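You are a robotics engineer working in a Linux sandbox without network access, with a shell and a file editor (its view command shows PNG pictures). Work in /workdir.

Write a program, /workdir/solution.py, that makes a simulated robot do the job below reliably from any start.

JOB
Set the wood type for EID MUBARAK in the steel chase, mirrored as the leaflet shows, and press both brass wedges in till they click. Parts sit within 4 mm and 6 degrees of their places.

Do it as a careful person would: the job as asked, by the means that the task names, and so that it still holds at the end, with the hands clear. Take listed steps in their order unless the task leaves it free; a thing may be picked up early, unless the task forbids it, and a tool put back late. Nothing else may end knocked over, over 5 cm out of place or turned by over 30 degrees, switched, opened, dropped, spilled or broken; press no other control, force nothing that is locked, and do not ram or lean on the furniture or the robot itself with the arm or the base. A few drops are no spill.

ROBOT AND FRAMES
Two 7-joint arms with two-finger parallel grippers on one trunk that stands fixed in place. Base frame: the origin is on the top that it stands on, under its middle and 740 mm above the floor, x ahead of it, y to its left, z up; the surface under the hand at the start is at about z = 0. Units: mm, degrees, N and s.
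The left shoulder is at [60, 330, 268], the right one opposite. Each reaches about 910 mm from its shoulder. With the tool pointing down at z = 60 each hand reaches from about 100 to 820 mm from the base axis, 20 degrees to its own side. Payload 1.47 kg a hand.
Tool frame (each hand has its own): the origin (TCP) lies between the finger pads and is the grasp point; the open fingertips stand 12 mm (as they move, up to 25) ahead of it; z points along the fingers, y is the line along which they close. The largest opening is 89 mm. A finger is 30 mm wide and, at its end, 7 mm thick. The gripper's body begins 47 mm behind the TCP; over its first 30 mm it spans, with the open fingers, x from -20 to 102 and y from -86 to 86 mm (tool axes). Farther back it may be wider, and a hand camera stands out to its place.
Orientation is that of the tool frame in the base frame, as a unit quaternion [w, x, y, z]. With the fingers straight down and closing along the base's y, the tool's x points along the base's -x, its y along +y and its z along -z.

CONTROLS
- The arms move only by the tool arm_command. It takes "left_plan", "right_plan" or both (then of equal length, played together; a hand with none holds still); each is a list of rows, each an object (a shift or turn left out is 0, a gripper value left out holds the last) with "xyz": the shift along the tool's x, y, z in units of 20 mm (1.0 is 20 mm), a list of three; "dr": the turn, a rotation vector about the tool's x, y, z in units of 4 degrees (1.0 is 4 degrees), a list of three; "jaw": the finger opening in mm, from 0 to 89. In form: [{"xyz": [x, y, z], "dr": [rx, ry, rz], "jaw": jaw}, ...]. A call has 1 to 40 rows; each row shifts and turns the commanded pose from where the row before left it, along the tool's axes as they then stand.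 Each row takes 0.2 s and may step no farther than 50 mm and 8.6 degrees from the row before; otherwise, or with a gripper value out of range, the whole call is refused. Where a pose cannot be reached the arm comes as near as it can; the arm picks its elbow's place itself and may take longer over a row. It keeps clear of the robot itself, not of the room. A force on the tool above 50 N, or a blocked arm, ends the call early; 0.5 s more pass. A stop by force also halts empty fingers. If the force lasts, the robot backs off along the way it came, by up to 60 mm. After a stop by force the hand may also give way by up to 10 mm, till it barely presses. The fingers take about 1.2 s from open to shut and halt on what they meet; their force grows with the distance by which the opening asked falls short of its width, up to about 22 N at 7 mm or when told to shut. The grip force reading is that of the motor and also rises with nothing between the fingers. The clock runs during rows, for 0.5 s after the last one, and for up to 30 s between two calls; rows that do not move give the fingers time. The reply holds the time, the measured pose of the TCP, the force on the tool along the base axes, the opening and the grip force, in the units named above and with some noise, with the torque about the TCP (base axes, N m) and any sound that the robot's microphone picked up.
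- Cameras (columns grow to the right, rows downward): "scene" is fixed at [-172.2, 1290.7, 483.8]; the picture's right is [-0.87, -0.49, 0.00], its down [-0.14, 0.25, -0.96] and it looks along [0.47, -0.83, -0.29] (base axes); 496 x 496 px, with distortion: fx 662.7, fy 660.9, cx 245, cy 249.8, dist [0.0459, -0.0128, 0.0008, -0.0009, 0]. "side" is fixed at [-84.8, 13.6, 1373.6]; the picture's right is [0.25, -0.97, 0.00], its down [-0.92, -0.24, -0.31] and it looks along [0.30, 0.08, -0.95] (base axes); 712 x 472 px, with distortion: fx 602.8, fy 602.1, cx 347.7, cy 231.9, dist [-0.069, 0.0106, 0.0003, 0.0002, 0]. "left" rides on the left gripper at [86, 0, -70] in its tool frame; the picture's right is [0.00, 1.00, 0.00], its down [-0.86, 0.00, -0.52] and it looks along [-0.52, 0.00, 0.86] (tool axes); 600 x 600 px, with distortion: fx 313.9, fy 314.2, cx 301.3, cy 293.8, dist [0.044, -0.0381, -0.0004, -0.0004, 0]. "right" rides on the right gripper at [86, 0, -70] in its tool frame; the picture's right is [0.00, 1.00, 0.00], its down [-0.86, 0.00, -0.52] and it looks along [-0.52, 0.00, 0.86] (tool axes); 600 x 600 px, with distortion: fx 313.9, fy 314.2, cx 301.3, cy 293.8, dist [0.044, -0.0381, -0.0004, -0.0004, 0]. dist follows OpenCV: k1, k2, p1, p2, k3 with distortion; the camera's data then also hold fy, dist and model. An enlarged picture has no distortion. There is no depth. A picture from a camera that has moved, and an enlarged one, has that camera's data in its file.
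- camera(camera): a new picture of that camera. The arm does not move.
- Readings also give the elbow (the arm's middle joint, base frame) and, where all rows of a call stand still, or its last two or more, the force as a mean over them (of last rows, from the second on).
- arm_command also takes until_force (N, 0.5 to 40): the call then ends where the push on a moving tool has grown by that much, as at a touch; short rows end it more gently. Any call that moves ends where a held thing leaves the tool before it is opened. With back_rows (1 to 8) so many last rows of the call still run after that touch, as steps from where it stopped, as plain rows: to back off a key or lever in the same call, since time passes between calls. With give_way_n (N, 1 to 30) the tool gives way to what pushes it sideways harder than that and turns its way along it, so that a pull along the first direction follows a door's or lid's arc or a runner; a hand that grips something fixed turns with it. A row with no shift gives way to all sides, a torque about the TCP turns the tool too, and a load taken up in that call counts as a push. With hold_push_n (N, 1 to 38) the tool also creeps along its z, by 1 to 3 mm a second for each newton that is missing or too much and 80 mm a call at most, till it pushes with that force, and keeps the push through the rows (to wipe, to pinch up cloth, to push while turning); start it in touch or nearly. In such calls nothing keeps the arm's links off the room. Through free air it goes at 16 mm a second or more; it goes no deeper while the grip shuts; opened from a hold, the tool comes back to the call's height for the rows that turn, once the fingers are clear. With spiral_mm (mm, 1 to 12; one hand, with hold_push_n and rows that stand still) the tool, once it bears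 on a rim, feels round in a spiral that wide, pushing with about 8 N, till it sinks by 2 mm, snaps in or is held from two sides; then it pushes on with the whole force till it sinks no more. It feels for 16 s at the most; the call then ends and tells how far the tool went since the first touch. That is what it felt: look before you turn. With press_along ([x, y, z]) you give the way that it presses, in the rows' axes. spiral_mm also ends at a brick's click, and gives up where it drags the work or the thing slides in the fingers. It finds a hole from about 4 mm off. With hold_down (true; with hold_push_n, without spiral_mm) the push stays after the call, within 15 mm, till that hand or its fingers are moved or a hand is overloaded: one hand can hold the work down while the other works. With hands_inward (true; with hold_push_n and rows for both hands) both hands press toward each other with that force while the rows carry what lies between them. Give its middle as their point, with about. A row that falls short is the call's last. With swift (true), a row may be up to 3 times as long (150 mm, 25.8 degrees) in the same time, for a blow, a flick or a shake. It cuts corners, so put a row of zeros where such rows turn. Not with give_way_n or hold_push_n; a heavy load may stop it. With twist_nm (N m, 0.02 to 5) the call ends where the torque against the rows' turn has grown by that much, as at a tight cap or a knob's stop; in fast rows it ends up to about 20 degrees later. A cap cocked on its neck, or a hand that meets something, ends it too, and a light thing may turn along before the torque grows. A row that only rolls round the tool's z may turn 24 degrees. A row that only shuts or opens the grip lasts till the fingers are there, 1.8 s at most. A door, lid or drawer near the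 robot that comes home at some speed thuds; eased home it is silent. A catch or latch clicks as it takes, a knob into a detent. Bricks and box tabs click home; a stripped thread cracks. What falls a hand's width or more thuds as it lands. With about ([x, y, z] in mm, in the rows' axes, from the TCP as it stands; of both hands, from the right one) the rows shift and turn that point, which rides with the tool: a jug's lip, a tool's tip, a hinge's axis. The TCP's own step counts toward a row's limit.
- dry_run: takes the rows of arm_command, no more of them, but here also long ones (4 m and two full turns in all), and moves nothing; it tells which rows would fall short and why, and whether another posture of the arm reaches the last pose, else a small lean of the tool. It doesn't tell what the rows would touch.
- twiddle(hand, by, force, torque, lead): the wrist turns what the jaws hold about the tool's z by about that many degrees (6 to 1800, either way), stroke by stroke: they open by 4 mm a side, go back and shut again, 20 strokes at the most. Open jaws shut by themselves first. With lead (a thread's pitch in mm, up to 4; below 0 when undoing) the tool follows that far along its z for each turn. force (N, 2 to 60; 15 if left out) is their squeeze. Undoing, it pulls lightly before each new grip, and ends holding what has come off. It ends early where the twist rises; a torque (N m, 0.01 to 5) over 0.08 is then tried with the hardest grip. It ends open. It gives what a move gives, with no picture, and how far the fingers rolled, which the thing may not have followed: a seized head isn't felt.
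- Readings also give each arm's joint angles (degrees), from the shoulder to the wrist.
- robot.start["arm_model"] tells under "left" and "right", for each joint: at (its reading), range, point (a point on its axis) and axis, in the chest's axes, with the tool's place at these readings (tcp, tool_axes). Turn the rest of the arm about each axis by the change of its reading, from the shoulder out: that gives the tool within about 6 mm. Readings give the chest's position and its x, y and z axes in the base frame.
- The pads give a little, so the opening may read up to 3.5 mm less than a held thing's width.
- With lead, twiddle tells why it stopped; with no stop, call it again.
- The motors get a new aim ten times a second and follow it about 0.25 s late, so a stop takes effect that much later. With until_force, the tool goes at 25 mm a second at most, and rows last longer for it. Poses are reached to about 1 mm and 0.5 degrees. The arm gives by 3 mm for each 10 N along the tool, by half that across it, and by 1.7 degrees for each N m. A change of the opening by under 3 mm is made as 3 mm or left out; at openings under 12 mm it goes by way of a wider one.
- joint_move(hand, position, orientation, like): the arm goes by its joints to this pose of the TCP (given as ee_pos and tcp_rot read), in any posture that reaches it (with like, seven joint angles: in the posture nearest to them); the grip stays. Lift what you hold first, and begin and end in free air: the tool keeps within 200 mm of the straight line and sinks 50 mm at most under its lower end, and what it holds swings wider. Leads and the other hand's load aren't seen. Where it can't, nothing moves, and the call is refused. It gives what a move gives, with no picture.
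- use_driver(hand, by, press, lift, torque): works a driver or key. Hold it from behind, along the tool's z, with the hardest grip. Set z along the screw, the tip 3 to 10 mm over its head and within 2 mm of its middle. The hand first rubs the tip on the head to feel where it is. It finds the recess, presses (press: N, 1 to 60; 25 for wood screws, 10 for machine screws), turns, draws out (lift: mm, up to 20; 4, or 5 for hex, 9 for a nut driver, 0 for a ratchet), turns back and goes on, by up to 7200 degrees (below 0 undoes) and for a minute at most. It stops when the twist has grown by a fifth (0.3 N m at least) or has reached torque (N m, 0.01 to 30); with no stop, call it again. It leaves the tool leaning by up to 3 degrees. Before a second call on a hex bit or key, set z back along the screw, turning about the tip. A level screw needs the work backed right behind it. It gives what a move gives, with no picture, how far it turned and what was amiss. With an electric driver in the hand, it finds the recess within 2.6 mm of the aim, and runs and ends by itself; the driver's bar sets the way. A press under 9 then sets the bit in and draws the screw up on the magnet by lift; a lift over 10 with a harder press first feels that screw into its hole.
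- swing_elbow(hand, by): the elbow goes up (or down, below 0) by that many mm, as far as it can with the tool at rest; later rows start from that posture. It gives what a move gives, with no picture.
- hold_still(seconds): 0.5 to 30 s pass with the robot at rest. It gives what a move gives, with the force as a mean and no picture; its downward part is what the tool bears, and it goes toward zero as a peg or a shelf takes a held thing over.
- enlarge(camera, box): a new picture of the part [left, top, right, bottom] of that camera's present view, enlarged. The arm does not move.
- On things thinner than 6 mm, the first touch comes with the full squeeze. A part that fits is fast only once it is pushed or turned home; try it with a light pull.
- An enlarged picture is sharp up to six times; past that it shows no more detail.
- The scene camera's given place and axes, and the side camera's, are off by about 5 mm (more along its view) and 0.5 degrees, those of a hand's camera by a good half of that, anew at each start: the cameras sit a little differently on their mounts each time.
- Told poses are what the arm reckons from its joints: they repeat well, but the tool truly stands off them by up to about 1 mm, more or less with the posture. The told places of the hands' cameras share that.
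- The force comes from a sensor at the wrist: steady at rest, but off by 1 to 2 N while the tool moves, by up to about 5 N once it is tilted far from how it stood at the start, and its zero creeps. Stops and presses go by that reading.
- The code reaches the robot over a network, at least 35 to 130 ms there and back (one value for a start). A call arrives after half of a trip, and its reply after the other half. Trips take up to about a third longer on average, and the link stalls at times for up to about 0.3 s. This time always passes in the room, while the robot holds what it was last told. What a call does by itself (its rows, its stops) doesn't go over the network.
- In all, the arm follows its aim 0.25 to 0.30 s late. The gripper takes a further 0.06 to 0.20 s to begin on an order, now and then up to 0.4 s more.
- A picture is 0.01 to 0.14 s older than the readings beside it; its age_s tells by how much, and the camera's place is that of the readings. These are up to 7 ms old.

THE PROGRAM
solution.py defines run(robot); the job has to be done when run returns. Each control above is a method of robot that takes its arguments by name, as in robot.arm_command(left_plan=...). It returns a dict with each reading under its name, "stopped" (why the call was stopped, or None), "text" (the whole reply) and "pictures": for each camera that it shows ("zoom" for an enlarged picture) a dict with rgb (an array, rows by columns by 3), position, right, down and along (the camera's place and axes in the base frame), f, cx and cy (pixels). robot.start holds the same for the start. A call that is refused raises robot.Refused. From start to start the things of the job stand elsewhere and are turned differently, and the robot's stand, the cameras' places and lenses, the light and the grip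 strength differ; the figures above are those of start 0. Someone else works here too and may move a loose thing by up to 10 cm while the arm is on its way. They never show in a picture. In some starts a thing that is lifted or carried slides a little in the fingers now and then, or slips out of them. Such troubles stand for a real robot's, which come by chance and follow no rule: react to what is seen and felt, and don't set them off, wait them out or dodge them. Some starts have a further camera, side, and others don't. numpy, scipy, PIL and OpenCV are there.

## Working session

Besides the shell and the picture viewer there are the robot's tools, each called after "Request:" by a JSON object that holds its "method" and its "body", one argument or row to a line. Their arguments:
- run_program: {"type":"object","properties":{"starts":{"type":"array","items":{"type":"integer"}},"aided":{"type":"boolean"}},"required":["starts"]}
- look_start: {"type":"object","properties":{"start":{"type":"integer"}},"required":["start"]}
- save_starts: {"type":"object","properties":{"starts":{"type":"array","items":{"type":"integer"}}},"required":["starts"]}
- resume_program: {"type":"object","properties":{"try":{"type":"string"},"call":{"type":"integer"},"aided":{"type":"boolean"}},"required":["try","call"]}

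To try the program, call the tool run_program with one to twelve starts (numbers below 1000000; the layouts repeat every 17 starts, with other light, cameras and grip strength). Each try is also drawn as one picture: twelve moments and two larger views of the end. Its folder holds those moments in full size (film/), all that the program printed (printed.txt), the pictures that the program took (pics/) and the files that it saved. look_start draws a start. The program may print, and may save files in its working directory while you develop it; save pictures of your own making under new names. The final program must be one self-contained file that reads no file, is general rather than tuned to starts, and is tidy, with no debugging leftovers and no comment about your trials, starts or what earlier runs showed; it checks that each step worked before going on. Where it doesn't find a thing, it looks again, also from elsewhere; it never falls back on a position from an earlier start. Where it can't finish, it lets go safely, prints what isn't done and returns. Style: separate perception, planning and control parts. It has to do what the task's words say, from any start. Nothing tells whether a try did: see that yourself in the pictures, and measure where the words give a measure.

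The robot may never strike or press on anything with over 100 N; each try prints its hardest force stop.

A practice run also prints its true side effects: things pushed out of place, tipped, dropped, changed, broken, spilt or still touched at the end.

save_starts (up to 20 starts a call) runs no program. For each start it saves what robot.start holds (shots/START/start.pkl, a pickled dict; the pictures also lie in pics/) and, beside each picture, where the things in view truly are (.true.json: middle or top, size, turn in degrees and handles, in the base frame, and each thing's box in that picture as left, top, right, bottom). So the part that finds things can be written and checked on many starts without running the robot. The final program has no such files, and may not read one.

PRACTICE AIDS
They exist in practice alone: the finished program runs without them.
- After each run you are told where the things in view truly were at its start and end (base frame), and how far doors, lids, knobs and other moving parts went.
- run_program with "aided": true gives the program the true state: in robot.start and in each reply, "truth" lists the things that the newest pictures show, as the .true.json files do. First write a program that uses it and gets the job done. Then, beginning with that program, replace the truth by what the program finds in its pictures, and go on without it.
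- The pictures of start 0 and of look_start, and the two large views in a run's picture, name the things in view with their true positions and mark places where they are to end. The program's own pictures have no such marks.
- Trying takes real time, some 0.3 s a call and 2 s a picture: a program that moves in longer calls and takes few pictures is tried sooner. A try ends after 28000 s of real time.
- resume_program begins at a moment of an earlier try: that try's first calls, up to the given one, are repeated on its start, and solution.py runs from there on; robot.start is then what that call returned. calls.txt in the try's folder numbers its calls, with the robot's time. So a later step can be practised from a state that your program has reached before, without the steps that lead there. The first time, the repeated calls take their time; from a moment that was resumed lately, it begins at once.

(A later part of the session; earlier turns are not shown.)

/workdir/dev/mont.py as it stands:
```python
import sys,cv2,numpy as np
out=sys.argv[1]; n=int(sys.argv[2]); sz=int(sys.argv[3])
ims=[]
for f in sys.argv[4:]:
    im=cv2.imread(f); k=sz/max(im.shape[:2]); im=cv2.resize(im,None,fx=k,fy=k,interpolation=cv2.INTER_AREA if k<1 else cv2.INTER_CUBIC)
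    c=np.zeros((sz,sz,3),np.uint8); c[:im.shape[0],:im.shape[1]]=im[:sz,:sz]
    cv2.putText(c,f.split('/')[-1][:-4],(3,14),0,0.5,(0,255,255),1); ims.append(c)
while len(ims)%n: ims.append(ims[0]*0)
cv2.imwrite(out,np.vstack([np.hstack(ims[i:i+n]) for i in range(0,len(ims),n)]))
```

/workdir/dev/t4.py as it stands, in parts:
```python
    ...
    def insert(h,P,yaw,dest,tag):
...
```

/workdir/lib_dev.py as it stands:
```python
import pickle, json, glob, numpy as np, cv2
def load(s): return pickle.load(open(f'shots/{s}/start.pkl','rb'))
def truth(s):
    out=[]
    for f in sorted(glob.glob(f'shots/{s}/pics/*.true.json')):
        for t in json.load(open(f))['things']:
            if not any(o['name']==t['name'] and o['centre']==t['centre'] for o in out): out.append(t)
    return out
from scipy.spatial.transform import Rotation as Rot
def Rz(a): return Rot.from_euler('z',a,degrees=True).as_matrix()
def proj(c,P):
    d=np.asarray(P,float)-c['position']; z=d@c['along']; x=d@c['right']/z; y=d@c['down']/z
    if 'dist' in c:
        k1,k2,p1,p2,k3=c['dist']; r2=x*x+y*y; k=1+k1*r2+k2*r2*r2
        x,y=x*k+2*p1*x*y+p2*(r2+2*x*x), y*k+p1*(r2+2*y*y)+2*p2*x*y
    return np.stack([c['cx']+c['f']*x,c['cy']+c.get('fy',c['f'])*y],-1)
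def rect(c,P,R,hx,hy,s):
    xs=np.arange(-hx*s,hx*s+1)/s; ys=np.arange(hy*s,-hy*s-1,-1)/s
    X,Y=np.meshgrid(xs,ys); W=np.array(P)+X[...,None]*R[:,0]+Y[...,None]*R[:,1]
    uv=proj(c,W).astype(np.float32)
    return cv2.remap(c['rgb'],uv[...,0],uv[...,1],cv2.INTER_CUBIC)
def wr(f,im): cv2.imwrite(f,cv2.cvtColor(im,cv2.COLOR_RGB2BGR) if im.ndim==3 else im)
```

Request:
{"method": "run_program", "body": {
  "starts": [3],
  "aided": true
}}

```text
start 3: the program ran to its end; ended at 77 s after 61 calls; force stops 0; side effects: none; picture: runs/008_start3/film.png
truly, at the start (base frame, mm): steel type chase middle [330.0, 1.0, 8.0], turned -88.0 degrees; crescent type block middle [185.0, 8.0, 12.0], turned 84.0 degrees; letter e type block middle [429.0, 318.0, 20.0], turned 48.0 degrees; letter i type block middle [468.0, -187.0, 12.0], turned 176.0 degrees; letter d type block middle [150.0, 79.0, 12.0], turned 171.0 degrees; star type block middle [207.0, 133.0, 12.0], turned 124.0 degrees; letter m type block middle [376.0, -372.0, 12.0], turned -25.0 degrees; letter u type block middle [135.0, 266.0, 12.0], turned 58.0 degrees; letter b type block middle [380.0, -293.0, 20.0], turned -42.0 degrees; letter a type block middle [281.0, -199.0, 20.0], turned -38.0 degrees; letter r type block middle [439.0, 89.0, 12.0], turned -173.0 degrees; letter a type block middle [306.0, -292.0, 20.0], turned 84.0 degrees; letter k type block middle [452.0, 262.0, 20.0], turned -167.0 degrees; brass wedge middle [212.0, -62.0, 8.0], turned 21.0 degrees; brass wedge middle [459.0, -53.0, 8.0], turned -93.0 degrees; type leaflet middle [619.0, -10.0, 133.0], turned -90.0 degrees
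truly, at the end (base frame, mm): steel type chase middle [330.0, 1.0, 8.0], turned -88.0 degrees; crescent type block middle [185.0, 8.0, 12.0], turned 84.0 degrees; letter e type block middle [429.0, 318.0, 20.0], turned 48.0 degrees; letter i type block middle [468.0, -187.0, 12.0], turned 176.0 degrees; letter d type block middle [150.0, 79.0, 12.0], turned 171.0 degrees; star type block middle [207.0, 133.0, 12.0], turned 124.0 degrees; letter m type block middle [376.0, -372.0, 12.0], turned -25.0 degrees; letter u type block middle [135.0, 266.0, 12.0], turned 58.0 degrees; letter b type block middle [380.0, -293.0, 20.0], turned -42.0 degrees; letter a type block middle [281.0, -199.0, 20.0], turned -38.0 degrees; letter r type block middle [439.0, 89.0, 12.0], turned -173.0 degrees; letter a type block middle [306.0, -292.0, 20.0], turned 84.0 degrees; letter k type block middle [452.0, 262.0, 20.0], turned -167.0 degrees; brass wedge middle [356.0, 65.0, 15.0], turned 92.0 degrees; brass wedge middle [459.0, -53.0, 8.0], turned -93.0 degrees; type leaflet middle [619.0, -10.0, 133.0], turned -90.0 degrees

x
x
x
x
x
x
x
x
x
x
x
x
x
x
x
x
x
x
x
x
x
x
x
x
x
x
x
x
x
x
x
x
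x
x
x
x
x
x
x
x
x
x
x
x
x
x
x
x
x
x
x
x
x
x
x
x
x
x
x
x
x
x
x
x
x
x
x
x
x
x
x
x
x
x
x
x
x
x
x
x
x
x
x
x
x
x
x
x
x
x
x
x
x
x
x
x
x
x
x
x
x
x
x
x
x
x
x
x
x
x
x
x
x
x
x
x
x
x
x
x
x
x
x
x
x
x
x
x
x
x
x
x
x
x
x
x
x
x
x
x
x
x
x
x
x
x
x
x
x
x
x
x
x
x
x
x
x
x
x
x
x
x
x
x
x
x
x
x
x
x
x
x
x
x
x
x
x
x
x
x
x
x
x
x
x
x
x
x
x
x
x
x
x
x
x
x
x
x
x
x
x
x
x
x
x
x
x
x
x
x
x
x
x
x
x
x
x
x
x
x
x
x
x
x
x
x
x
x
x
x
x
x
x
x
x
x
x
x
x
x
x
x
x
x
x
x
x
x
x
x
x
x
x
x
x
x
x
x
x
x
x
x
x
x
x
x
x
x
x
x
x
x
x
x
x
x
x
x
x
x
x
x
x
x
x
x
x
x
x
x
x
x
x
x
x
x
x
x
x
x
x
x
x
x
x
x
x
x
x
x
x
x
x
x
x
x
x
x
x
x
x
x
x
x
x
x
x
x
x
x
x
x
x
x
x
x
x
x
x
x
x
x
x
x
x
x
x
x
x
x
x
x
x
x
x
x
x
x
x
x
x
x
x
x
x
x
x
x
x
x
x
x
x
x
x
x
x
x
x
x
x
x
x
x
x
x
x
x
x
x
x
x
x
x
x
x
x
x
x
x
x
x
x
x
x
x
x
x
x
x
x
x
x
x
x
x
x
x
x
x
x
x
x
x
x
x
x
x
x
x
x
x
x
x
x
x
x
x
x
x
x
x
x
x
x
x
x
x
x
x
x
x
x
x
x
x
x
x
x
x
x
x
x
x
x
x
x
x
x
x
x
x
x
x
x
x
x
x
x
x
x
x
x
x
x
x
x
x
x
x
x
x
x
x
x
x
x
x
x
x
x
x
x
x
x
x
x
x
x
x
x
x
x
x
x
x
x
x
x
x
x
x
x
x
x
x
x
x
x
x
x
x
x
x
x
x
x
x
x
x
x
x
x
x
x
x
x
x
x
x
x
x
x
x
x
x
x
x
x
x
x
x
x
x
x
x
x
x
x
x
x
x
x
x
x
x
x
x
x
x
x
x
x
x
x
x
x
x
x
x
x
x
x
x
x
x
x
x
x
x
x
x
x
x
x
x
x
x
x
x
x
x
x
x
x
x
x
x
x
x
x
x
x
x
x
x
x
x
x
x
x
x
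x
x
x
x
x
x
x
x
x
x
x
x
x
x
x
x
x
x
x
x
x
x
x
x
x
x
x
x
x
x
x
x
x
x
x
x
x
x
x
x
x
x
x
x
x
x
x
x
x
x
x
x
x
x
x
x
x
x
x
x
x
x
x
x
x
x
x
x
x
x
x
x
x
x
x
x
x
x
x
x
x
x
x
x
x
x
x
x
x
x
x
x
x
x
x
x
x
x
x
x
x
x
x
x
x
x
x
x
x
x
x
x
x
x
x
x
x
x
x
x
x
x
x
x
x
x
x
x
x
x
x
x
x
x
x
x
x
x
x
x
x
x
x
x
x
x
x
x
x
x
x
x
x
x
x
x
x
x
x
x
x
x
x
x
x
x
x
x
x
x
x
x
x
x
x
x
x
x
x
x
x
x
x
x
x
x
x
x
x
x
x
x
x
x
x
x
x
x
x
x
x
x
x
x
x
x
x
x
x
x
x
x
x
x
x
x
x
x
x
x
x
x
x
x
x
x
x
x
x
x
x
x
x
x
x
x
x
x
x
x
x
x
x
x
x
x
x
x
x
x
x
x
x
x
x
x
x
x
x
x
x
x
x
x
x
x
x
x
x
x
x
x
x
x
x
x
x
x
x
x
x
x
x
x
x
x
x
x
x
x
x
x
x
x
x
x
x
x
x
x
x
x
x
x
x
x
x
x
x
x
x
x
x
x
x
x
x
x
x
x
x
x
x
x
x
x
x
x
x
x
x
x
x
x
x
x
x
x
x
x
x
x
x
x
x
x
x
x
x
x
x
x
x
x
x
x
x
x
x
x
x
x
x
x
x
x
x
x
x
x
x
x
x
x
x
x
x
x
x
x
x
x
x
x
x
x
x
x
x
x
x
x
x
x
x
x
x
x
x
x
x
x
x
x
x
x
x
x
x
x
x
x
x
x
x
x
x
x
x
x
x
x
x
x
x
x
x
x
x
x
x
x
x
x
x
x
x
x
x
x
x
x
x
x
x
x
x
x
x
x
x
x
x
x
x
x
x
x
x
x
x
x
x
x
x
x
x
x
x
x
x
x
x
x
x
x
x
x
x
x
x
x
x
x
x
x
x
x
x
x
x
x
x
x
x
x
x
x
x
x
x
x
x
x
x
x
x
x
x
x
x
x
x
x
x
x
x
x
x
x
x
x
x
x
x
x
x
x
x
x
x
x
x
x
x
x
x
x
x
x
x
x
x
x
x
x
x
x
x
x
x
x
x
x
x
x
x
x
x
x
x
x
x
x
x
x
x
x
x
x
x
x
x
x
x
x
x
x
x
x
x
x
x
x
x
x
x
x
x
x
x
x
x
x
x
x
x
x
x
x
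x
x
x
x
x
x
x
x
x
x
x
x
x
x
x
x
x
```

```bash
cd /workdir; R=$(ls -d runs/* | tail -1); grep -v '^x$' $R/printed.txt | cut -c1-200;  python3 dev/mont.py pics/a.png 4 450 $R/B{a,b,c,s}.png $R/I{a,b,c}.png $R/L.png
```

```text
go [330 350 300] [-0.5  0.4  0.5] 0.2 F [0.3, 0.2, 0.1] open 88.7 0.0 None
jm [  58.7  -39.1   16.8  176.1  -30.6   26.1 -101.5] 0.0 -> [59.1, -38.9, 16.0, 176.1, -31.9, 26.1, -100.8] [196.7, -67.7, 120.6] None
jaw 46 45.6 0.0 [0.5, -1.0, -0.7] None 7.4
go [196.6 -67.9  50.6] [-0.   0.1  0.4] 0.3 F [0.6, -1.4, -1.1] open 45.6 0.2 None
go [196.6 -67.9  30.6] [-0.1  0.4  0. ] 0.3 F [0.6, -0.7, -1.1] open 45.6 0.1 None
jaw 20 33.5 28.3 [0.8, -1.6, -0.9] None 11.8
go [196.6 -67.9 120.6] [-0.  -0.1  0. ] 0.1 F [0.8, -1.0, -1.7] open 33.5 27.9 None
go [226.5 -76.7 117. ] [-0.1 -0.1  0.5] 0.3 F [2.3, 1.4, 0.5] open 33.5 27.9 None
go [226.5 -76.7  35. ] [ 0.3  0.  -0.4] 0.2 F [2.1, 1.4, 0.8] open 33.5 27.7 None
go [226.5 -76.7  24. ] [ 0.2 -0.2  3.1] 0.2 F [2.7, 1.3, 2.4] open 33.5 27.7 stopped in row 4 (ri
jaw 46 45.6 0.1 [3.0, 1.3, 1.2] None 20.3
go [226.5 -76.7 117.1] [-0.2 -1.1  0.4] 0.2 F [2.4, 1.3, 1.6] open 45.6 0.1 None
  TRUTH [([206.0, -85.0, 10.0], 21.0, 0, [0.0, 21.0]), ([459.0, -53.0, 8.0], -93.0, 90, [0.0, 15.0])]
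  TRUTH [([206.0, -85.0, 10.0], 21.0, 0, [0.0, 21.0]), ([459.0, -53.0, 8.0], -93.0, 90, [0.0, 15.0])]
jm [  60.2  -25.8   -0.9  163.2   -0.6   42.6 -141.2] 0.0 -> [59.0, -25.6, 0.3, 163.1, 0.2, 42.6, -141.8] [205.3, -84.8, 108.1] None
go [205.  -85.   38.4] [-0.1 -0.5 -0.5] 0.3 F [0.4, -0.2, 0.0] open 45.6 0.0 None
jaw 20 33.5 28.1 [0.3, -0.3, 0.3] None 26.2
go [205.  -85.   88.4] [-0.3 -0.1 -0. ] 0.1 F [0.6, -0.3, -1.1] open 33.5 27.7 None
go [355.8  64.9  83.4] [-0.3  0.7 -0.4] 0.3 F [0.3, 0.1, -1.1] open 33.5 28.4 None
go [355.8  64.9  57.4] [ 0.   0.3 -0.3] 0.1 F [0.0, -0.3, -1.0] open 33.5 27.9 None
go [355.8  64.9  40.4] [ 0.7 -0.4  5.6] 0.3 F [1.9, -2.2, -1.2] open 33.5 28.4 stopped in row 8 (ri
0, 0.0, 1.0]]
stopped in row 8 (right hand): the force on the tool changed by as much as was asked; the commanded pose n
go [355.8  64.9  40.4] [ 0.5 -0.9  4.3] 0.3 F [0.8, -0.7, 0.2] open 33.5 27.3 stopped in row 3 (ri
0, 0.0, 1.0]]
stopped in row 3 (right hand): the force on the tool changed by as much as was asked; the commanded pose n
  TRUTH [([356.0, 65.0, 17.0], 92.0, 0, [6.0, 27.0]), ([459.0, -53.0, 8.0], -93.0, 90, [0.0, 15.0])]
jaw 46 45.9 0.0 [0.2, -0.1, -0.1] None 37.2
go [355.8  64.9  73.4] [ 0.2 -0.7 -0.2] 0.3 F [0.6, 0.2, -0.4] open 45.6 0.1 None
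jaw 0 0.0 21.7 [0.6, -0.2, -0.5] None 39.6
  TRUTH [([356.0, 65.0, 17.0], 92.0, 0, [6.0, 27.0]), ([459.0, -53.0, 8.0], -93.0, 90, [0.0, 15.0])]
go [355.8  64.9  58.4] [-0.4  0.2 -0.3] 0.3 F [0.7, -0.1, 0.2] open 0.0 21.6 None
go [355.8  64.9  30.4] [-0.1  0.2 21. ] 0.3 F [0.9, -0.2, 0.7] open 0.0 22.1 stopped in row 11 (r
0, 0.0, 1.0]]
stopped in row 11 (right hand): the force on the tool changed by as much as was asked; the commanded pose 
go [355.8  64.9  58.4] [ 0.1  0.1 -0.4] 0.3 F [0.6, 0.1, -0.2] open 0.0 21.2 None
go [355.8  64.9  30.4] [-0.2  0.4 21.1] 0.2 F [0.4, -0.8, 1.3] open 0.0 21.6 stopped in row 14 (r
0, 0.0, 1.0]]
stopped in row 14 (right hand): the force on the tool changed by as much as was asked; the commanded pose 
go [355.8  64.9  58.4] [-0.2  0.2 -0.6] 0.3 F [0.5, 0.1, -0.3] open 0.0 21.4 None
go [355.8  64.9  30.4] [-0.4  0.4 21.1] 0.3 F [0.2, -0.7, 1.4] open 0.0 21.3 stopped in row 15 (r
0, 0.0, 1.0]]
stopped in row 15 (right hand): the force on the tool changed by as much as was asked; the commanded pose 
go [355.8  64.9  58.4] [-0.3 -0.3 -0.4] 0.3 F [0.5, -0.1, 0.2] open 0.0 21.7 None
SOUND heard snap
go [355.8  64.9  30.4] [-0.3  0.9 20.6] 0.3 F [0.5, -0.3, 0.4] open 0.0 21.5 stopped in row 18 (r
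0, 0.0, 1.0]]
heard: snap
stopped in row 18 (right hand): the force on the tool changed by as much as was asked; the com
go [355.8  64.9  58.4] [-0.7  0.2 -0.2] 0.2 F [0.7, -0.6, 0.0] open 0.0 21.5 None
go [355.8  64.9  30.4] [ 0.3  0.1 19.9] 0.3 F [0.4, -0.7, 1.6] open 0.0 22.2 stopped in row 23 (r
0, 0.0, 1.0]]
stopped in row 23 (right hand): the force on the tool changed by as much as was asked; the commanded pose 
go [355.8  64.9  58.4] [-0.4 -0.1 -0.8] 0.2 F [0.4, 0.1, -0.2] open 0.0 21.3 None
go [355.8  64.9  30.4] [ 0.3  0.1 20.1] 0.3 F [0.8, -1.4, 1.8] open 0.0 21.3 stopped in row 27 (r
0, 0.0, 1.0]]
stopped in row 27 (right hand): the force on the tool changed by as much as was asked; the commanded pose 
go [355.8  64.9  58.4] [ 0.  -0.2 -0.5] 0.3 F [0.7, 0.0, -0.2] open 0.0 21.7 None
go [355.8  64.9 100.4] [-0.3 -0.6 -0.5] 0.3 F [0.6, 0.1, 0.0] open 0.0 21.5 None
jaw 46 45.9 0.1 [0.6, 0.1, 0.0] None 72.8
  TRUTH [([356.0, 65.0, 15.0], 92.0, 0, [5.0, 26.0]), ([459.0, -53.0, 8.0], -93.0, 90, [0.0, 15.0])]
go [ 420 -110  200] [ 0.1 -0.8 -0.3] 0.2 F [0.7, -0.3, -0.1] open 45.9 0.1 None
go [ 470 -110  130] [ 0.5 -0.5 -0.9] 0.4 F [0.7, 0.0, 0.2] open 45.9 0.0 None
```

View /workdir/pics/a.png

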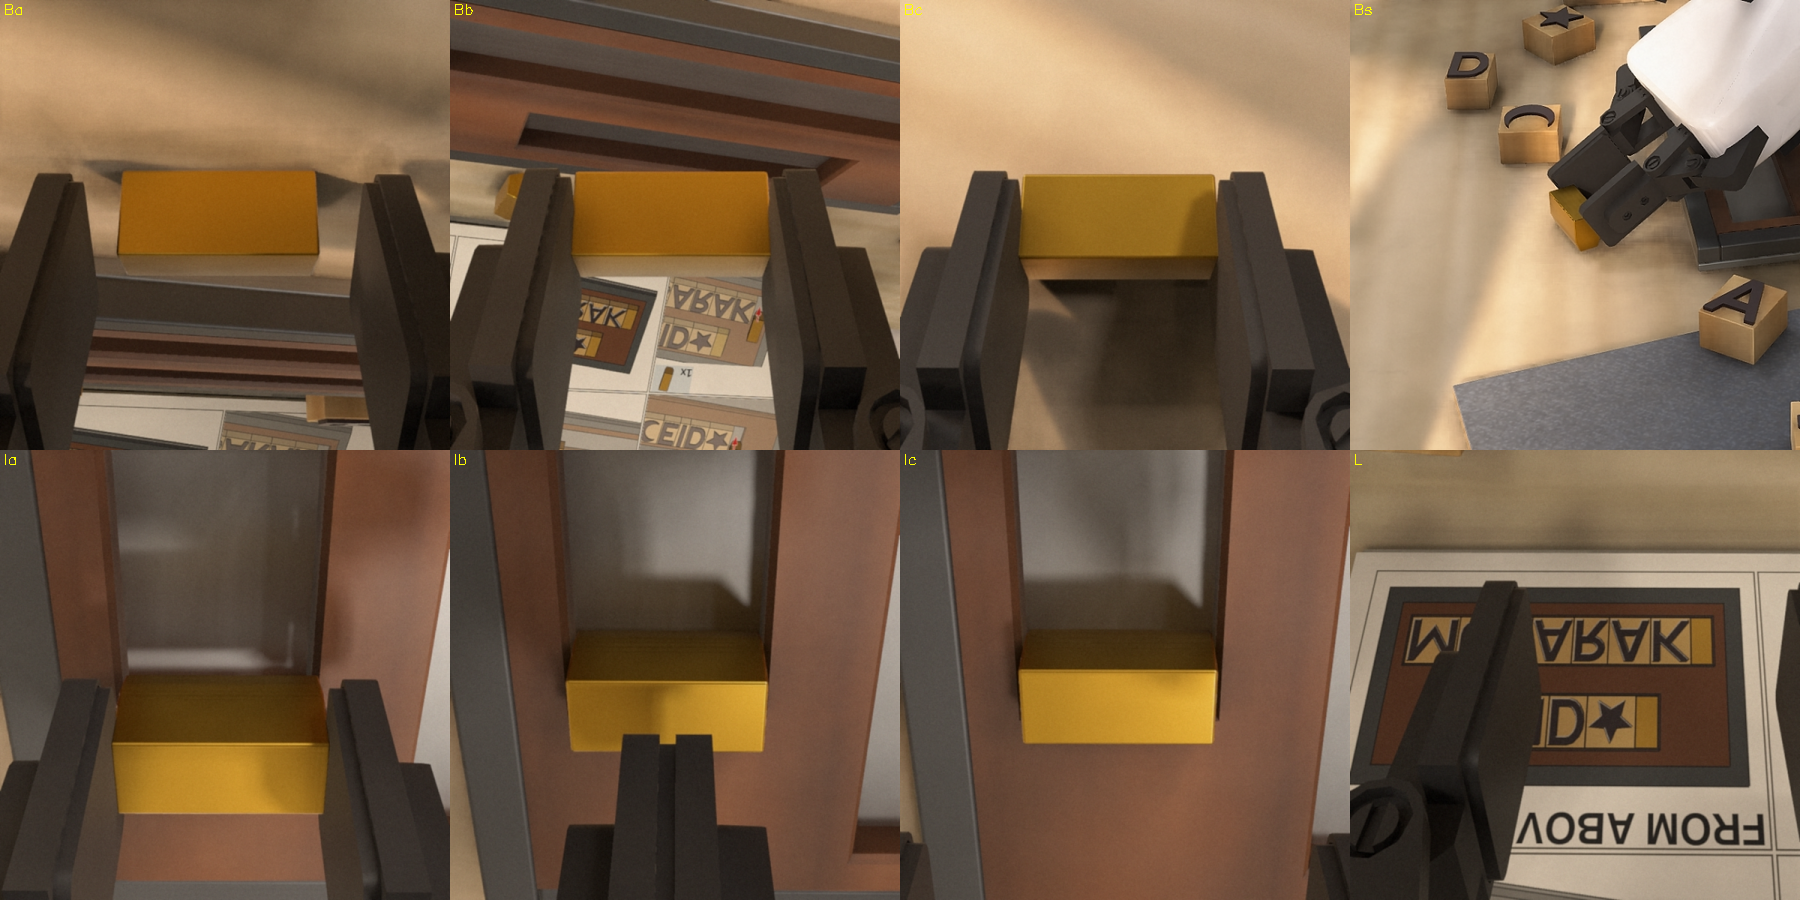

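```bash
cd /workdir; cat > dev/glyphs.py <<'E'
import sys; sys.path.insert(0,'/workdir')
from lib_dev import *
from scipy import ndimage as ndi
R='runs/005_start3/'
T=pickle.load(open(R+'truth.pkl','rb'))
S=16; out={}; tiles=[]
for i,t in enumerate(T):
    if 'block' not in t['name']: continue
    c=pickle.load(open(R+f'b{i}.pkl','rb'))
    P=np.array(t['centre']); P[2]=t['foot_top_z'][0]+21; yaw=t['yaw']; w=t['size'][0]
    for it in range(4):
        im=rect(c,P,Rz(yaw),24,24,S).astype(np.float32)
        g=cv2.GaussianBlur(np.log(im+8),(0,0),1.5)
        red=g[...,0]; mid=im[(24-15)*S:(24+15)*S,int((24-w/2+1)*S):int((24+w/2-1)*S),0]
        lo,hi=np.percentile(mid,[15,88]); ink=im[...,0]<lo+.45*(hi-lo)
        if it==0:
            lab,n=ndi.label(ndi.binary_opening(ink,iterations=4))
            box=np.zeros_like(ink); box[(24-14)*S:(24+14)*S,int((24-w/2+2)*S):int((24+w/2-2)*S)]=1
            k=np.argmax(np.bincount(lab[box&(lab>0)])); m=lab==k
            ys,xs=np.nonzero(m)
            if m.sum()<900*S*S and np.ptp(ys)<33*S:
                cx=(xs.min()+xs.max())/2/S-24; cy=24-(ys.min()+ys.max())/2/S
                if 'crescent' not in t['name'] and 'star' not in t['name']: P=P+Rz(yaw)@[cx,cy,0]
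            continue
        gx=np.linalg.norm(np.gradient(g,axis=1),axis=2); gy=np.linalg.norm(np.gradient(g,axis=0),axis=2)
        def side(G,pos,half):
            o=[];ss=[]
            for a in np.linspace(-half+2,half-2,8):
                prof=G[int((24+a-1.2)*S):int((24+a+1.2)*S)].mean(0)
                r=np.arange(int((24+pos)*S)-(10 if pos>0 else 22),int((24+pos)*S)+(22 if pos>0 else 10))
                o.append(r[np.argmax(prof[r])]/S-24); ss.append(a)
            o=np.array(o);ss=np.array(ss); ok=abs(o-np.median(o))<0.5
            return np.polyfit(ss[ok],o[ok],1)
        l,r=side(gx,-w/2,17),side(gx,w/2,17); u,d=side(gy.T,-17,w/2),side(gy.T,17,w/2)
        P=P+Rz(yaw)@[(l[1]+r[1])/2,-(u[1]+d[1])/2,0]; yaw+=np.degrees((l[0]+r[0])/2)
    H=d[1]-u[1]; W=r[1]-l[1]
    im=rect(c,P+[0,0,2],Rz(yaw),24,24,S)
    f=cv2.GaussianBlur(im[...,0].astype(np.float32),(0,0),1)
    ink=f<lo+.45*(hi-lo); keep=np.zeros_like(ink); keep[int((24-16.3)*S):int((24+16.3)*S),int((24-w/2+.7)*S):int((24+w/2-.7)*S)]=1
    ink=ndi.binary_opening(ink&keep,iterations=1)
    cs,_=cv2.findContours(ink.astype(np.uint8),cv2.RETR_CCOMP,cv2.CHAIN_APPROX_NONE)
    cs=[k for k in cs if cv2.contourArea(k)>3*S*S]
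    ys,xs=np.nonzero(ink)
    print(t['name'],w,'W %.2f H %.2f'%(W,H),'glyph x %.2f %.2f y %.2f %.2f'%(xs.min()/S-24,xs.max()/S-24,24-ys.max()/S,24-ys.min()/S),'yaw %.1f'%yaw,t['yaw'],np.round(P[:2]-t['centre'][:2],1))
    polys=[cv2.approxPolyDP(k,2.6,True) for k in cs]
    out[i]=(t['name'],W,H,[np.c_[k[:,0,0]/S-24,24-k[:,0,1]/S] for k in polys],ink)
    im=im.copy(); cv2.polylines(im,polys,True,(0,255,0),1)
    for k in polys:
        for p in k[:,0]: cv2.circle(im,tuple(map(int,p)),3,(255,0,0),-1)
    cv2.rectangle(im,(int((24-W/2)*S),int((24-H/2)*S)),(int((24+W/2)*S),int((24+H/2)*S)),(0,0,255),1)
    tiles.append(cv2.resize(im[60:-60,60:-60],(440,440),interpolation=cv2.INTER_AREA))
pickle.dump(out,open('dev/glyphs.pkl','wb'))
wr('pics/a.png',np.vstack([np.hstack(tiles[i:i+4]) for i in (0,4,8)]))
E
python3 dev/glyphs.py
python3 - <<'E'
import cv2,numpy as np
im=cv2.imread('/workdir/runs/002_start3/z5.png')
src=np.float32([[256,166],[630.5,183],[610.5,357],[248,340]]); S=6
dst=np.float32([[10,7],[270,7],[270,143],[10,143]])*S
o=cv2.warpPerspective(im,cv2.getPerspectiveTransform(src,dst),(280*S,150*S),flags=cv2.INTER_CUBIC)
for x in range(0,281,10): cv2.line(o,(x*S,0),(x*S,15 if (x-140)%50 else 35),(0,0,255),1)
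cv2.imwrite('/workdir/pics/b.png',o)
E
```

```text
crescent type block 31.0 W 31.12 H 34.19 glyph x -11.12 13.12 y -14.75 14.62 yaw 84.3 84.0 [-0.9  0.7]
letter e type block 22.0 W 22.28 H 34.30 glyph x -9.62 10.00 y -15.38 15.19 yaw 47.7 48.0 [-0.8  0.3]
letter i type block 13.0 W 12.89 H 33.64 glyph x -3.44 2.62 y -15.19 15.00 yaw 175.7 176.0 [ 2.3 -0.9]
letter d type block 26.0 W 26.05 H 34.24 glyph x -11.94 11.88 y -15.31 15.56 yaw 171.7 171.0 [-0.5  0.4]
star type block 33.0 W 33.08 H 33.98 glyph x -14.62 14.88 y -14.19 13.94 yaw 124.5 124.0 [-1.3  0.4]
letter m type block 35.0 W 34.38 H 33.70 glyph x -16.19 16.56 y -15.06 15.38 yaw -24.6 -25.0 [ 1.8 -0.8]
letter u type block 28.0 W 27.71 H 34.29 glyph x -12.50 13.06 y -15.12 15.44 yaw 57.3 58.0 [-1.3  1. ]
letter b type block 24.0 W 24.36 H 33.75 glyph x -10.62 10.94 y -14.88 14.94 yaw -42.1 -42.0 [ 2.  -0.5]
letter a type block 30.0 W 29.76 H 33.69 glyph x -13.44 13.56 y -14.94 15.06 yaw -37.8 -38.0 [ 2.2 -1.1]
letter r type block 25.0 W 25.12 H 34.12 glyph x -11.75 11.44 y -15.25 15.12 yaw -172.5 -173.0 [-1.9  0.9]
letter a type block 30.0 W 29.86 H 33.75 glyph x -13.44 13.50 y -15.44 14.94 yaw 84.2 84.0 [ 2.9 -1.1]
letter k type block 28.0 W 28.80 H 34.37 glyph x -13.31 12.94 y -15.25 15.19 yaw -166.8 -167.0 [-1.7  0.2]
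```

View /workdir/pics/a.png

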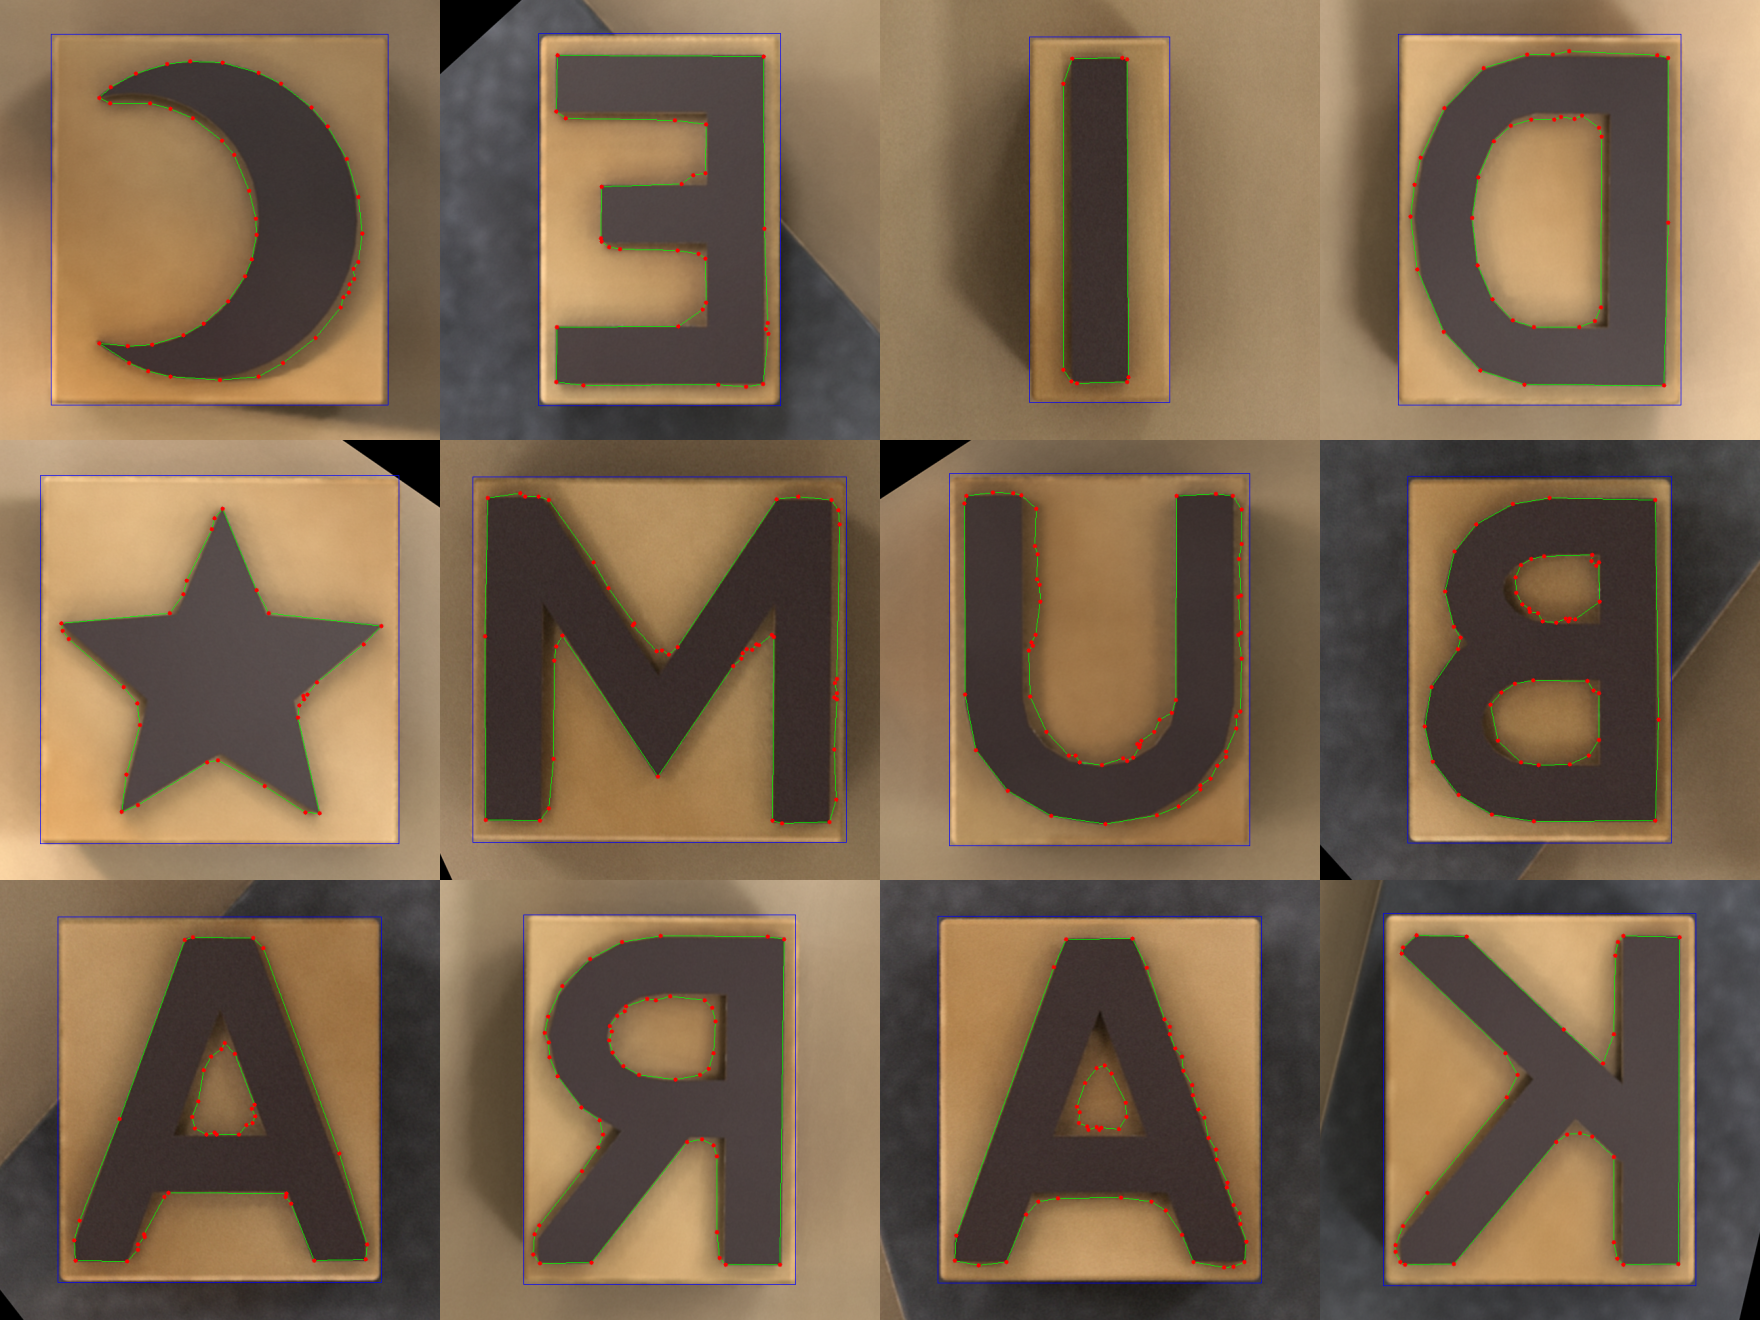

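View /workdir/pics/b.png

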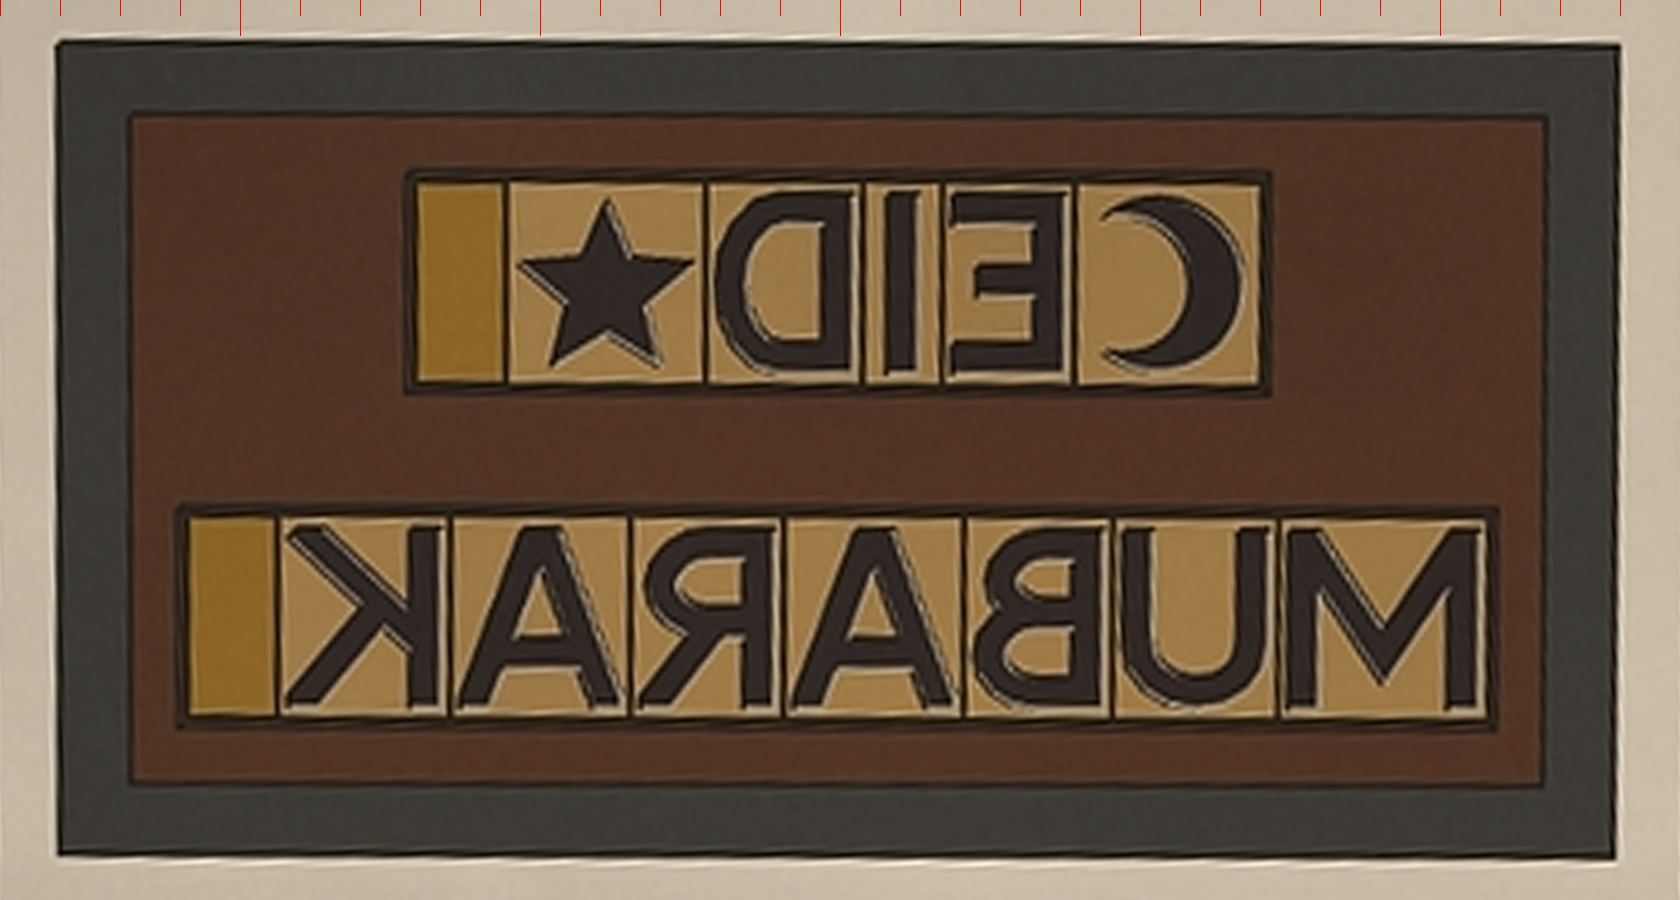

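```bash
cd /workdir; python3 - <<'E'
s=open('dev/glyphs.py').read()
s=s.replace("""    f=cv2.GaussianBlur(im[...,0].astype(np.float32),(0,0),1)
    ink=f<lo+.45*(hi-lo);""","""    F=cv2.GaussianBlur(im.astype(np.float32),(0,0),1.5); f=(F[...,1]-F[...,2])/(F[...,1]+F[...,2]+10)
    lo,hi=np.percentile(f[(24-15)*S:(24+15)*S,int((24-w/2+1)*S):int((24+w/2-1)*S)],[12,85])
    ink=f<lo+.6*(hi-lo);""")
s=s.replace("ink=ndi.binary_opening(ink&keep,iterations=1)","ink=ndi.binary_opening(ink&keep,iterations=1); lab,n=ndi.label(ink); ink=lab==np.argmax(np.bincount(lab[ink]))")
s=s.replace("cv2.approxPolyDP(k,2.6,True)","cv2.approxPolyDP(k,3.2,True)")
open('dev/glyphs.py','w').write(s)
E
python3 dev/glyphs.py; python3 -c "
import pickle,numpy as np
o=pickle.load(open('dev/glyphs.pkl','rb'))
for i,(n,W,H,ps,ink) in o.items():
    k=34.05/H
    print(n.split()[-3],round(W*k,2),[' '.join('%.1f,%.1f'%tuple(v) for v in p*k) for p in ps])
"
```

```text
crescent type block 31.0 W 31.12 H 34.19 glyph x -10.94 12.81 y -14.56 14.75 yaw 84.3 84.0 [-0.9  0.7]
letter e type block 22.0 W 22.28 H 34.30 glyph x -9.62 9.69 y -15.12 15.25 yaw 47.7 48.0 [-0.8  0.3]
letter i type block 13.0 W 12.89 H 33.64 glyph x -2.69 2.62 y -14.94 14.88 yaw 175.7 176.0 [ 2.3 -0.9]
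letter d type block 26.0 W 26.05 H 34.24 glyph x -11.50 11.81 y -15.31 15.12 yaw 171.7 171.0 [-0.5  0.4]
star type block 33.0 W 33.08 H 33.98 glyph x -14.38 14.69 y -14.00 13.75 yaw 124.5 124.0 [-1.3  0.4]
letter m type block 35.0 W 34.38 H 33.70 glyph x -16.12 15.81 y -15.00 15.06 yaw -24.6 -25.0 [ 1.8 -0.8]
letter u type block 28.0 W 27.71 H 34.29 glyph x -12.50 12.38 y -15.12 15.31 yaw 57.3 58.0 [-1.3  1. ]
letter b type block 24.0 W 24.36 H 33.75 glyph x -10.62 10.75 y -14.88 14.88 yaw -42.1 -42.0 [ 2.  -0.5]
letter a type block 30.0 W 29.76 H 33.69 glyph x -13.38 13.44 y -14.88 14.94 yaw -37.8 -38.0 [ 2.2 -1.1]
letter r type block 25.0 W 25.12 H 34.12 glyph x -11.25 11.44 y -15.19 15.00 yaw -172.5 -173.0 [-1.9  0.9]
letter a type block 30.0 W 29.86 H 33.75 glyph x -13.38 13.38 y -14.94 14.88 yaw 84.2 84.0 [ 2.9 -1.1]
letter k type block 28.0 W 28.80 H 34.37 glyph x -12.88 13.00 y -15.25 15.19 yaw -166.8 -167.0 [-1.7  0.2]
crescent 30.99 ['-4.4,14.5 -8.6,13.1 -10.9,11.5 -10.5,11.3 -8.0,11.6 -5.0,11.2 -1.7,9.7 0.5,7.8 2.1,5.4 3.1,3.1 3.5,0.2 3.1,-3.4 1.4,-6.7 -0.2,-8.6 -2.2,-10.0 -4.1,-11.0 -6.5,-11.6 -10.7,-11.5 -9.0,-12.7 -6.2,-13.9 -2.5,-14.5 0.3,-14.4 3.4,-13.6 5.9,-12.4 7.8,-10.9 10.1,-8.4 11.1,-6.7 12.3,-3.8 12.8,-0.4 12.6,2.3 11.7,5.4 10.1,8.5 6.7,11.9 4.4,13.3 1.5,14.3 -1.4,14.7']
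e 22.12 ['-9.4,15.0 -9.6,10.2 -9.2,9.9 4.2,9.7 4.2,3.5 -5.2,3.1 -5.4,-1.6 -4.9,-2.1 4.1,-2.2 4.3,-9.3 4.0,-9.7 -4.5,-9.6 -9.4,-9.9 -9.4,-14.8 9.2,-14.9 9.5,-14.6 9.6,-10.4 9.5,14.9 8.9,15.1']
i 13.05 ['-2.5,15.0 -2.7,13.4 -2.6,-14.9 -1.9,-15.1 2.1,-15.1 2.7,-14.5 2.5,14.6 1.9,15.1']
d 25.91 ['-5.1,13.8 -8.6,10.3 -10.8,5.2 -11.4,0.6 -10.8,-5.7 -8.9,-10.1 -5.4,-13.8 -1.4,-15.1 11.3,-15.2 11.6,-14.2 11.6,14.8 -1.2,15.0', '-2.2,9.3 0.3,9.8 6.4,9.6 6.3,-9.6 6.0,-9.9 -0.4,-9.9 -2.2,-9.4 -4.4,-7.3 -5.5,-4.8 -6.2,0.1 -5.7,3.9 -4.3,7.3']
star 33.14 ['0.1,13.8 -4.1,4.3 -14.1,3.4 -14.4,3.1 -6.8,-3.8 -8.9,-13.8 0.3,-8.8 9.0,-14.0 7.0,-3.9 14.3,2.5 14.7,3.1 4.4,4.3 0.6,13.2']
m 34.73 ['-16.0,15.0 -16.3,-8.0 -16.1,-14.8 -11.7,-15.0 -11.1,-14.6 -10.8,4.9 -0.3,-10.7 0.4,-10.0 10.6,4.8 10.5,-14.7 10.9,-15.1 15.7,-15.0 16.0,14.5 15.7,14.8 10.9,14.8 2.0,1.6 -0.3,-1.1 -10.7,14.7 -11.2,15.2 -14.7,15.2']
u 27.52 ['12.0,15.1 7.9,15.2 6.9,14.8 7.0,-3.1 6.5,-5.6 5.1,-7.6 3.2,-9.0 0.3,-9.7 -3.2,-9.0 -4.8,-7.9 -6.5,-5.8 -7.1,-3.2 -7.2,14.9 -12.3,14.9 -12.4,-3.7 -11.4,-8.2 -8.5,-12.0 -4.7,-14.2 0.4,-15.0 4.8,-14.2 8.4,-12.0 11.4,-8.0 12.3,-4.1 12.3,12.0']
b 24.57 ['-2.6,14.4 -5.8,12.6 -8.1,9.8 -8.8,6.1 -8.1,3.3 -6.9,1.5 -8.1,0.4 -10.2,-2.8 -10.7,-6.1 -10.0,-9.5 -7.6,-12.5 -4.2,-14.4 0.4,-15.0 10.5,-14.9 10.8,-13.9 10.7,14.6 10.0,15.0 1.0,15.0', '-5.0,-4.3 -4.0,-3.0 -2.3,-2.1 -0.8,-1.8 5.4,-1.9 5.6,-3.3 5.5,-9.7 -0.4,-9.8 -2.8,-9.3 -4.1,-8.5 -5.1,-7.2 -5.4,-5.5', '-3.2,7.5 -2.1,8.8 -0.7,9.5 1.3,9.8 5.3,9.8 5.5,9.6 5.5,3.5 1.3,3.3 -0.8,3.7 -2.3,4.5 -3.1,5.5 -3.4,6.4']
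a 30.08 ['-3.0,15.1 -5.3,9.6 -13.5,-13.2 -13.5,-14.8 -11.6,-15.0 -8.7,-14.9 -6.1,-8.7 5.8,-8.6 6.3,-8.8 8.1,-13.8 8.9,-15.0 13.3,-14.9 13.6,-14.6 13.5,-12.7 3.2,14.8 2.1,15.1', '0.0,8.0 4.1,-3.0 2.1,-3.3 -4.0,-3.2 -2.2,2.5']
r 25.06 ['-6.3,12.9 -7.4,12.0 -9.2,9.7 -10.2,5.6 -9.4,2.4 -6.9,-0.9 -3.8,-3.1 -11.1,-12.6 -11.2,-14.7 -10.6,-15.0 -6.3,-14.8 2.7,-3.6 5.7,-3.5 6.0,-3.7 5.9,-14.9 6.2,-15.2 10.9,-15.2 11.2,-14.5 11.4,14.7 10.3,14.9 -0.1,15.0 -3.5,14.4', '-4.4,7.4 -3.4,8.5 -1.4,9.5 0.2,9.8 6.0,9.7 6.0,2.1 5.0,1.8 0.2,1.8 -2.4,2.5 -3.4,3.1 -4.6,4.7 -4.8,6.1']
a 30.12 ['-3.1,14.9 -13.5,-13.2 -13.4,-14.8 -13.1,-15.0 -8.6,-14.8 -6.1,-8.6 4.0,-8.6 6.2,-8.8 8.7,-14.9 13.4,-14.9 13.3,-12.6 3.2,14.7 2.7,15.0', '0.0,7.9 4.1,-2.9 3.8,-3.3 -4.1,-3.2 -2.0,3.2']
k 28.53 ['-11.6,14.8 -12.5,13.8 -12.6,13.3 -0.8,1.9 -12.6,-12.5 -12.7,-14.8 -12.1,-15.0 -7.7,-14.9 1.7,-3.7 3.3,-2.1 7.6,-5.9 7.6,-15.0 12.6,-15.0 12.9,-13.5 12.8,14.8 8.7,15.0 7.6,14.7 7.4,1.8 -6.4,14.7 -7.1,15.0']
```

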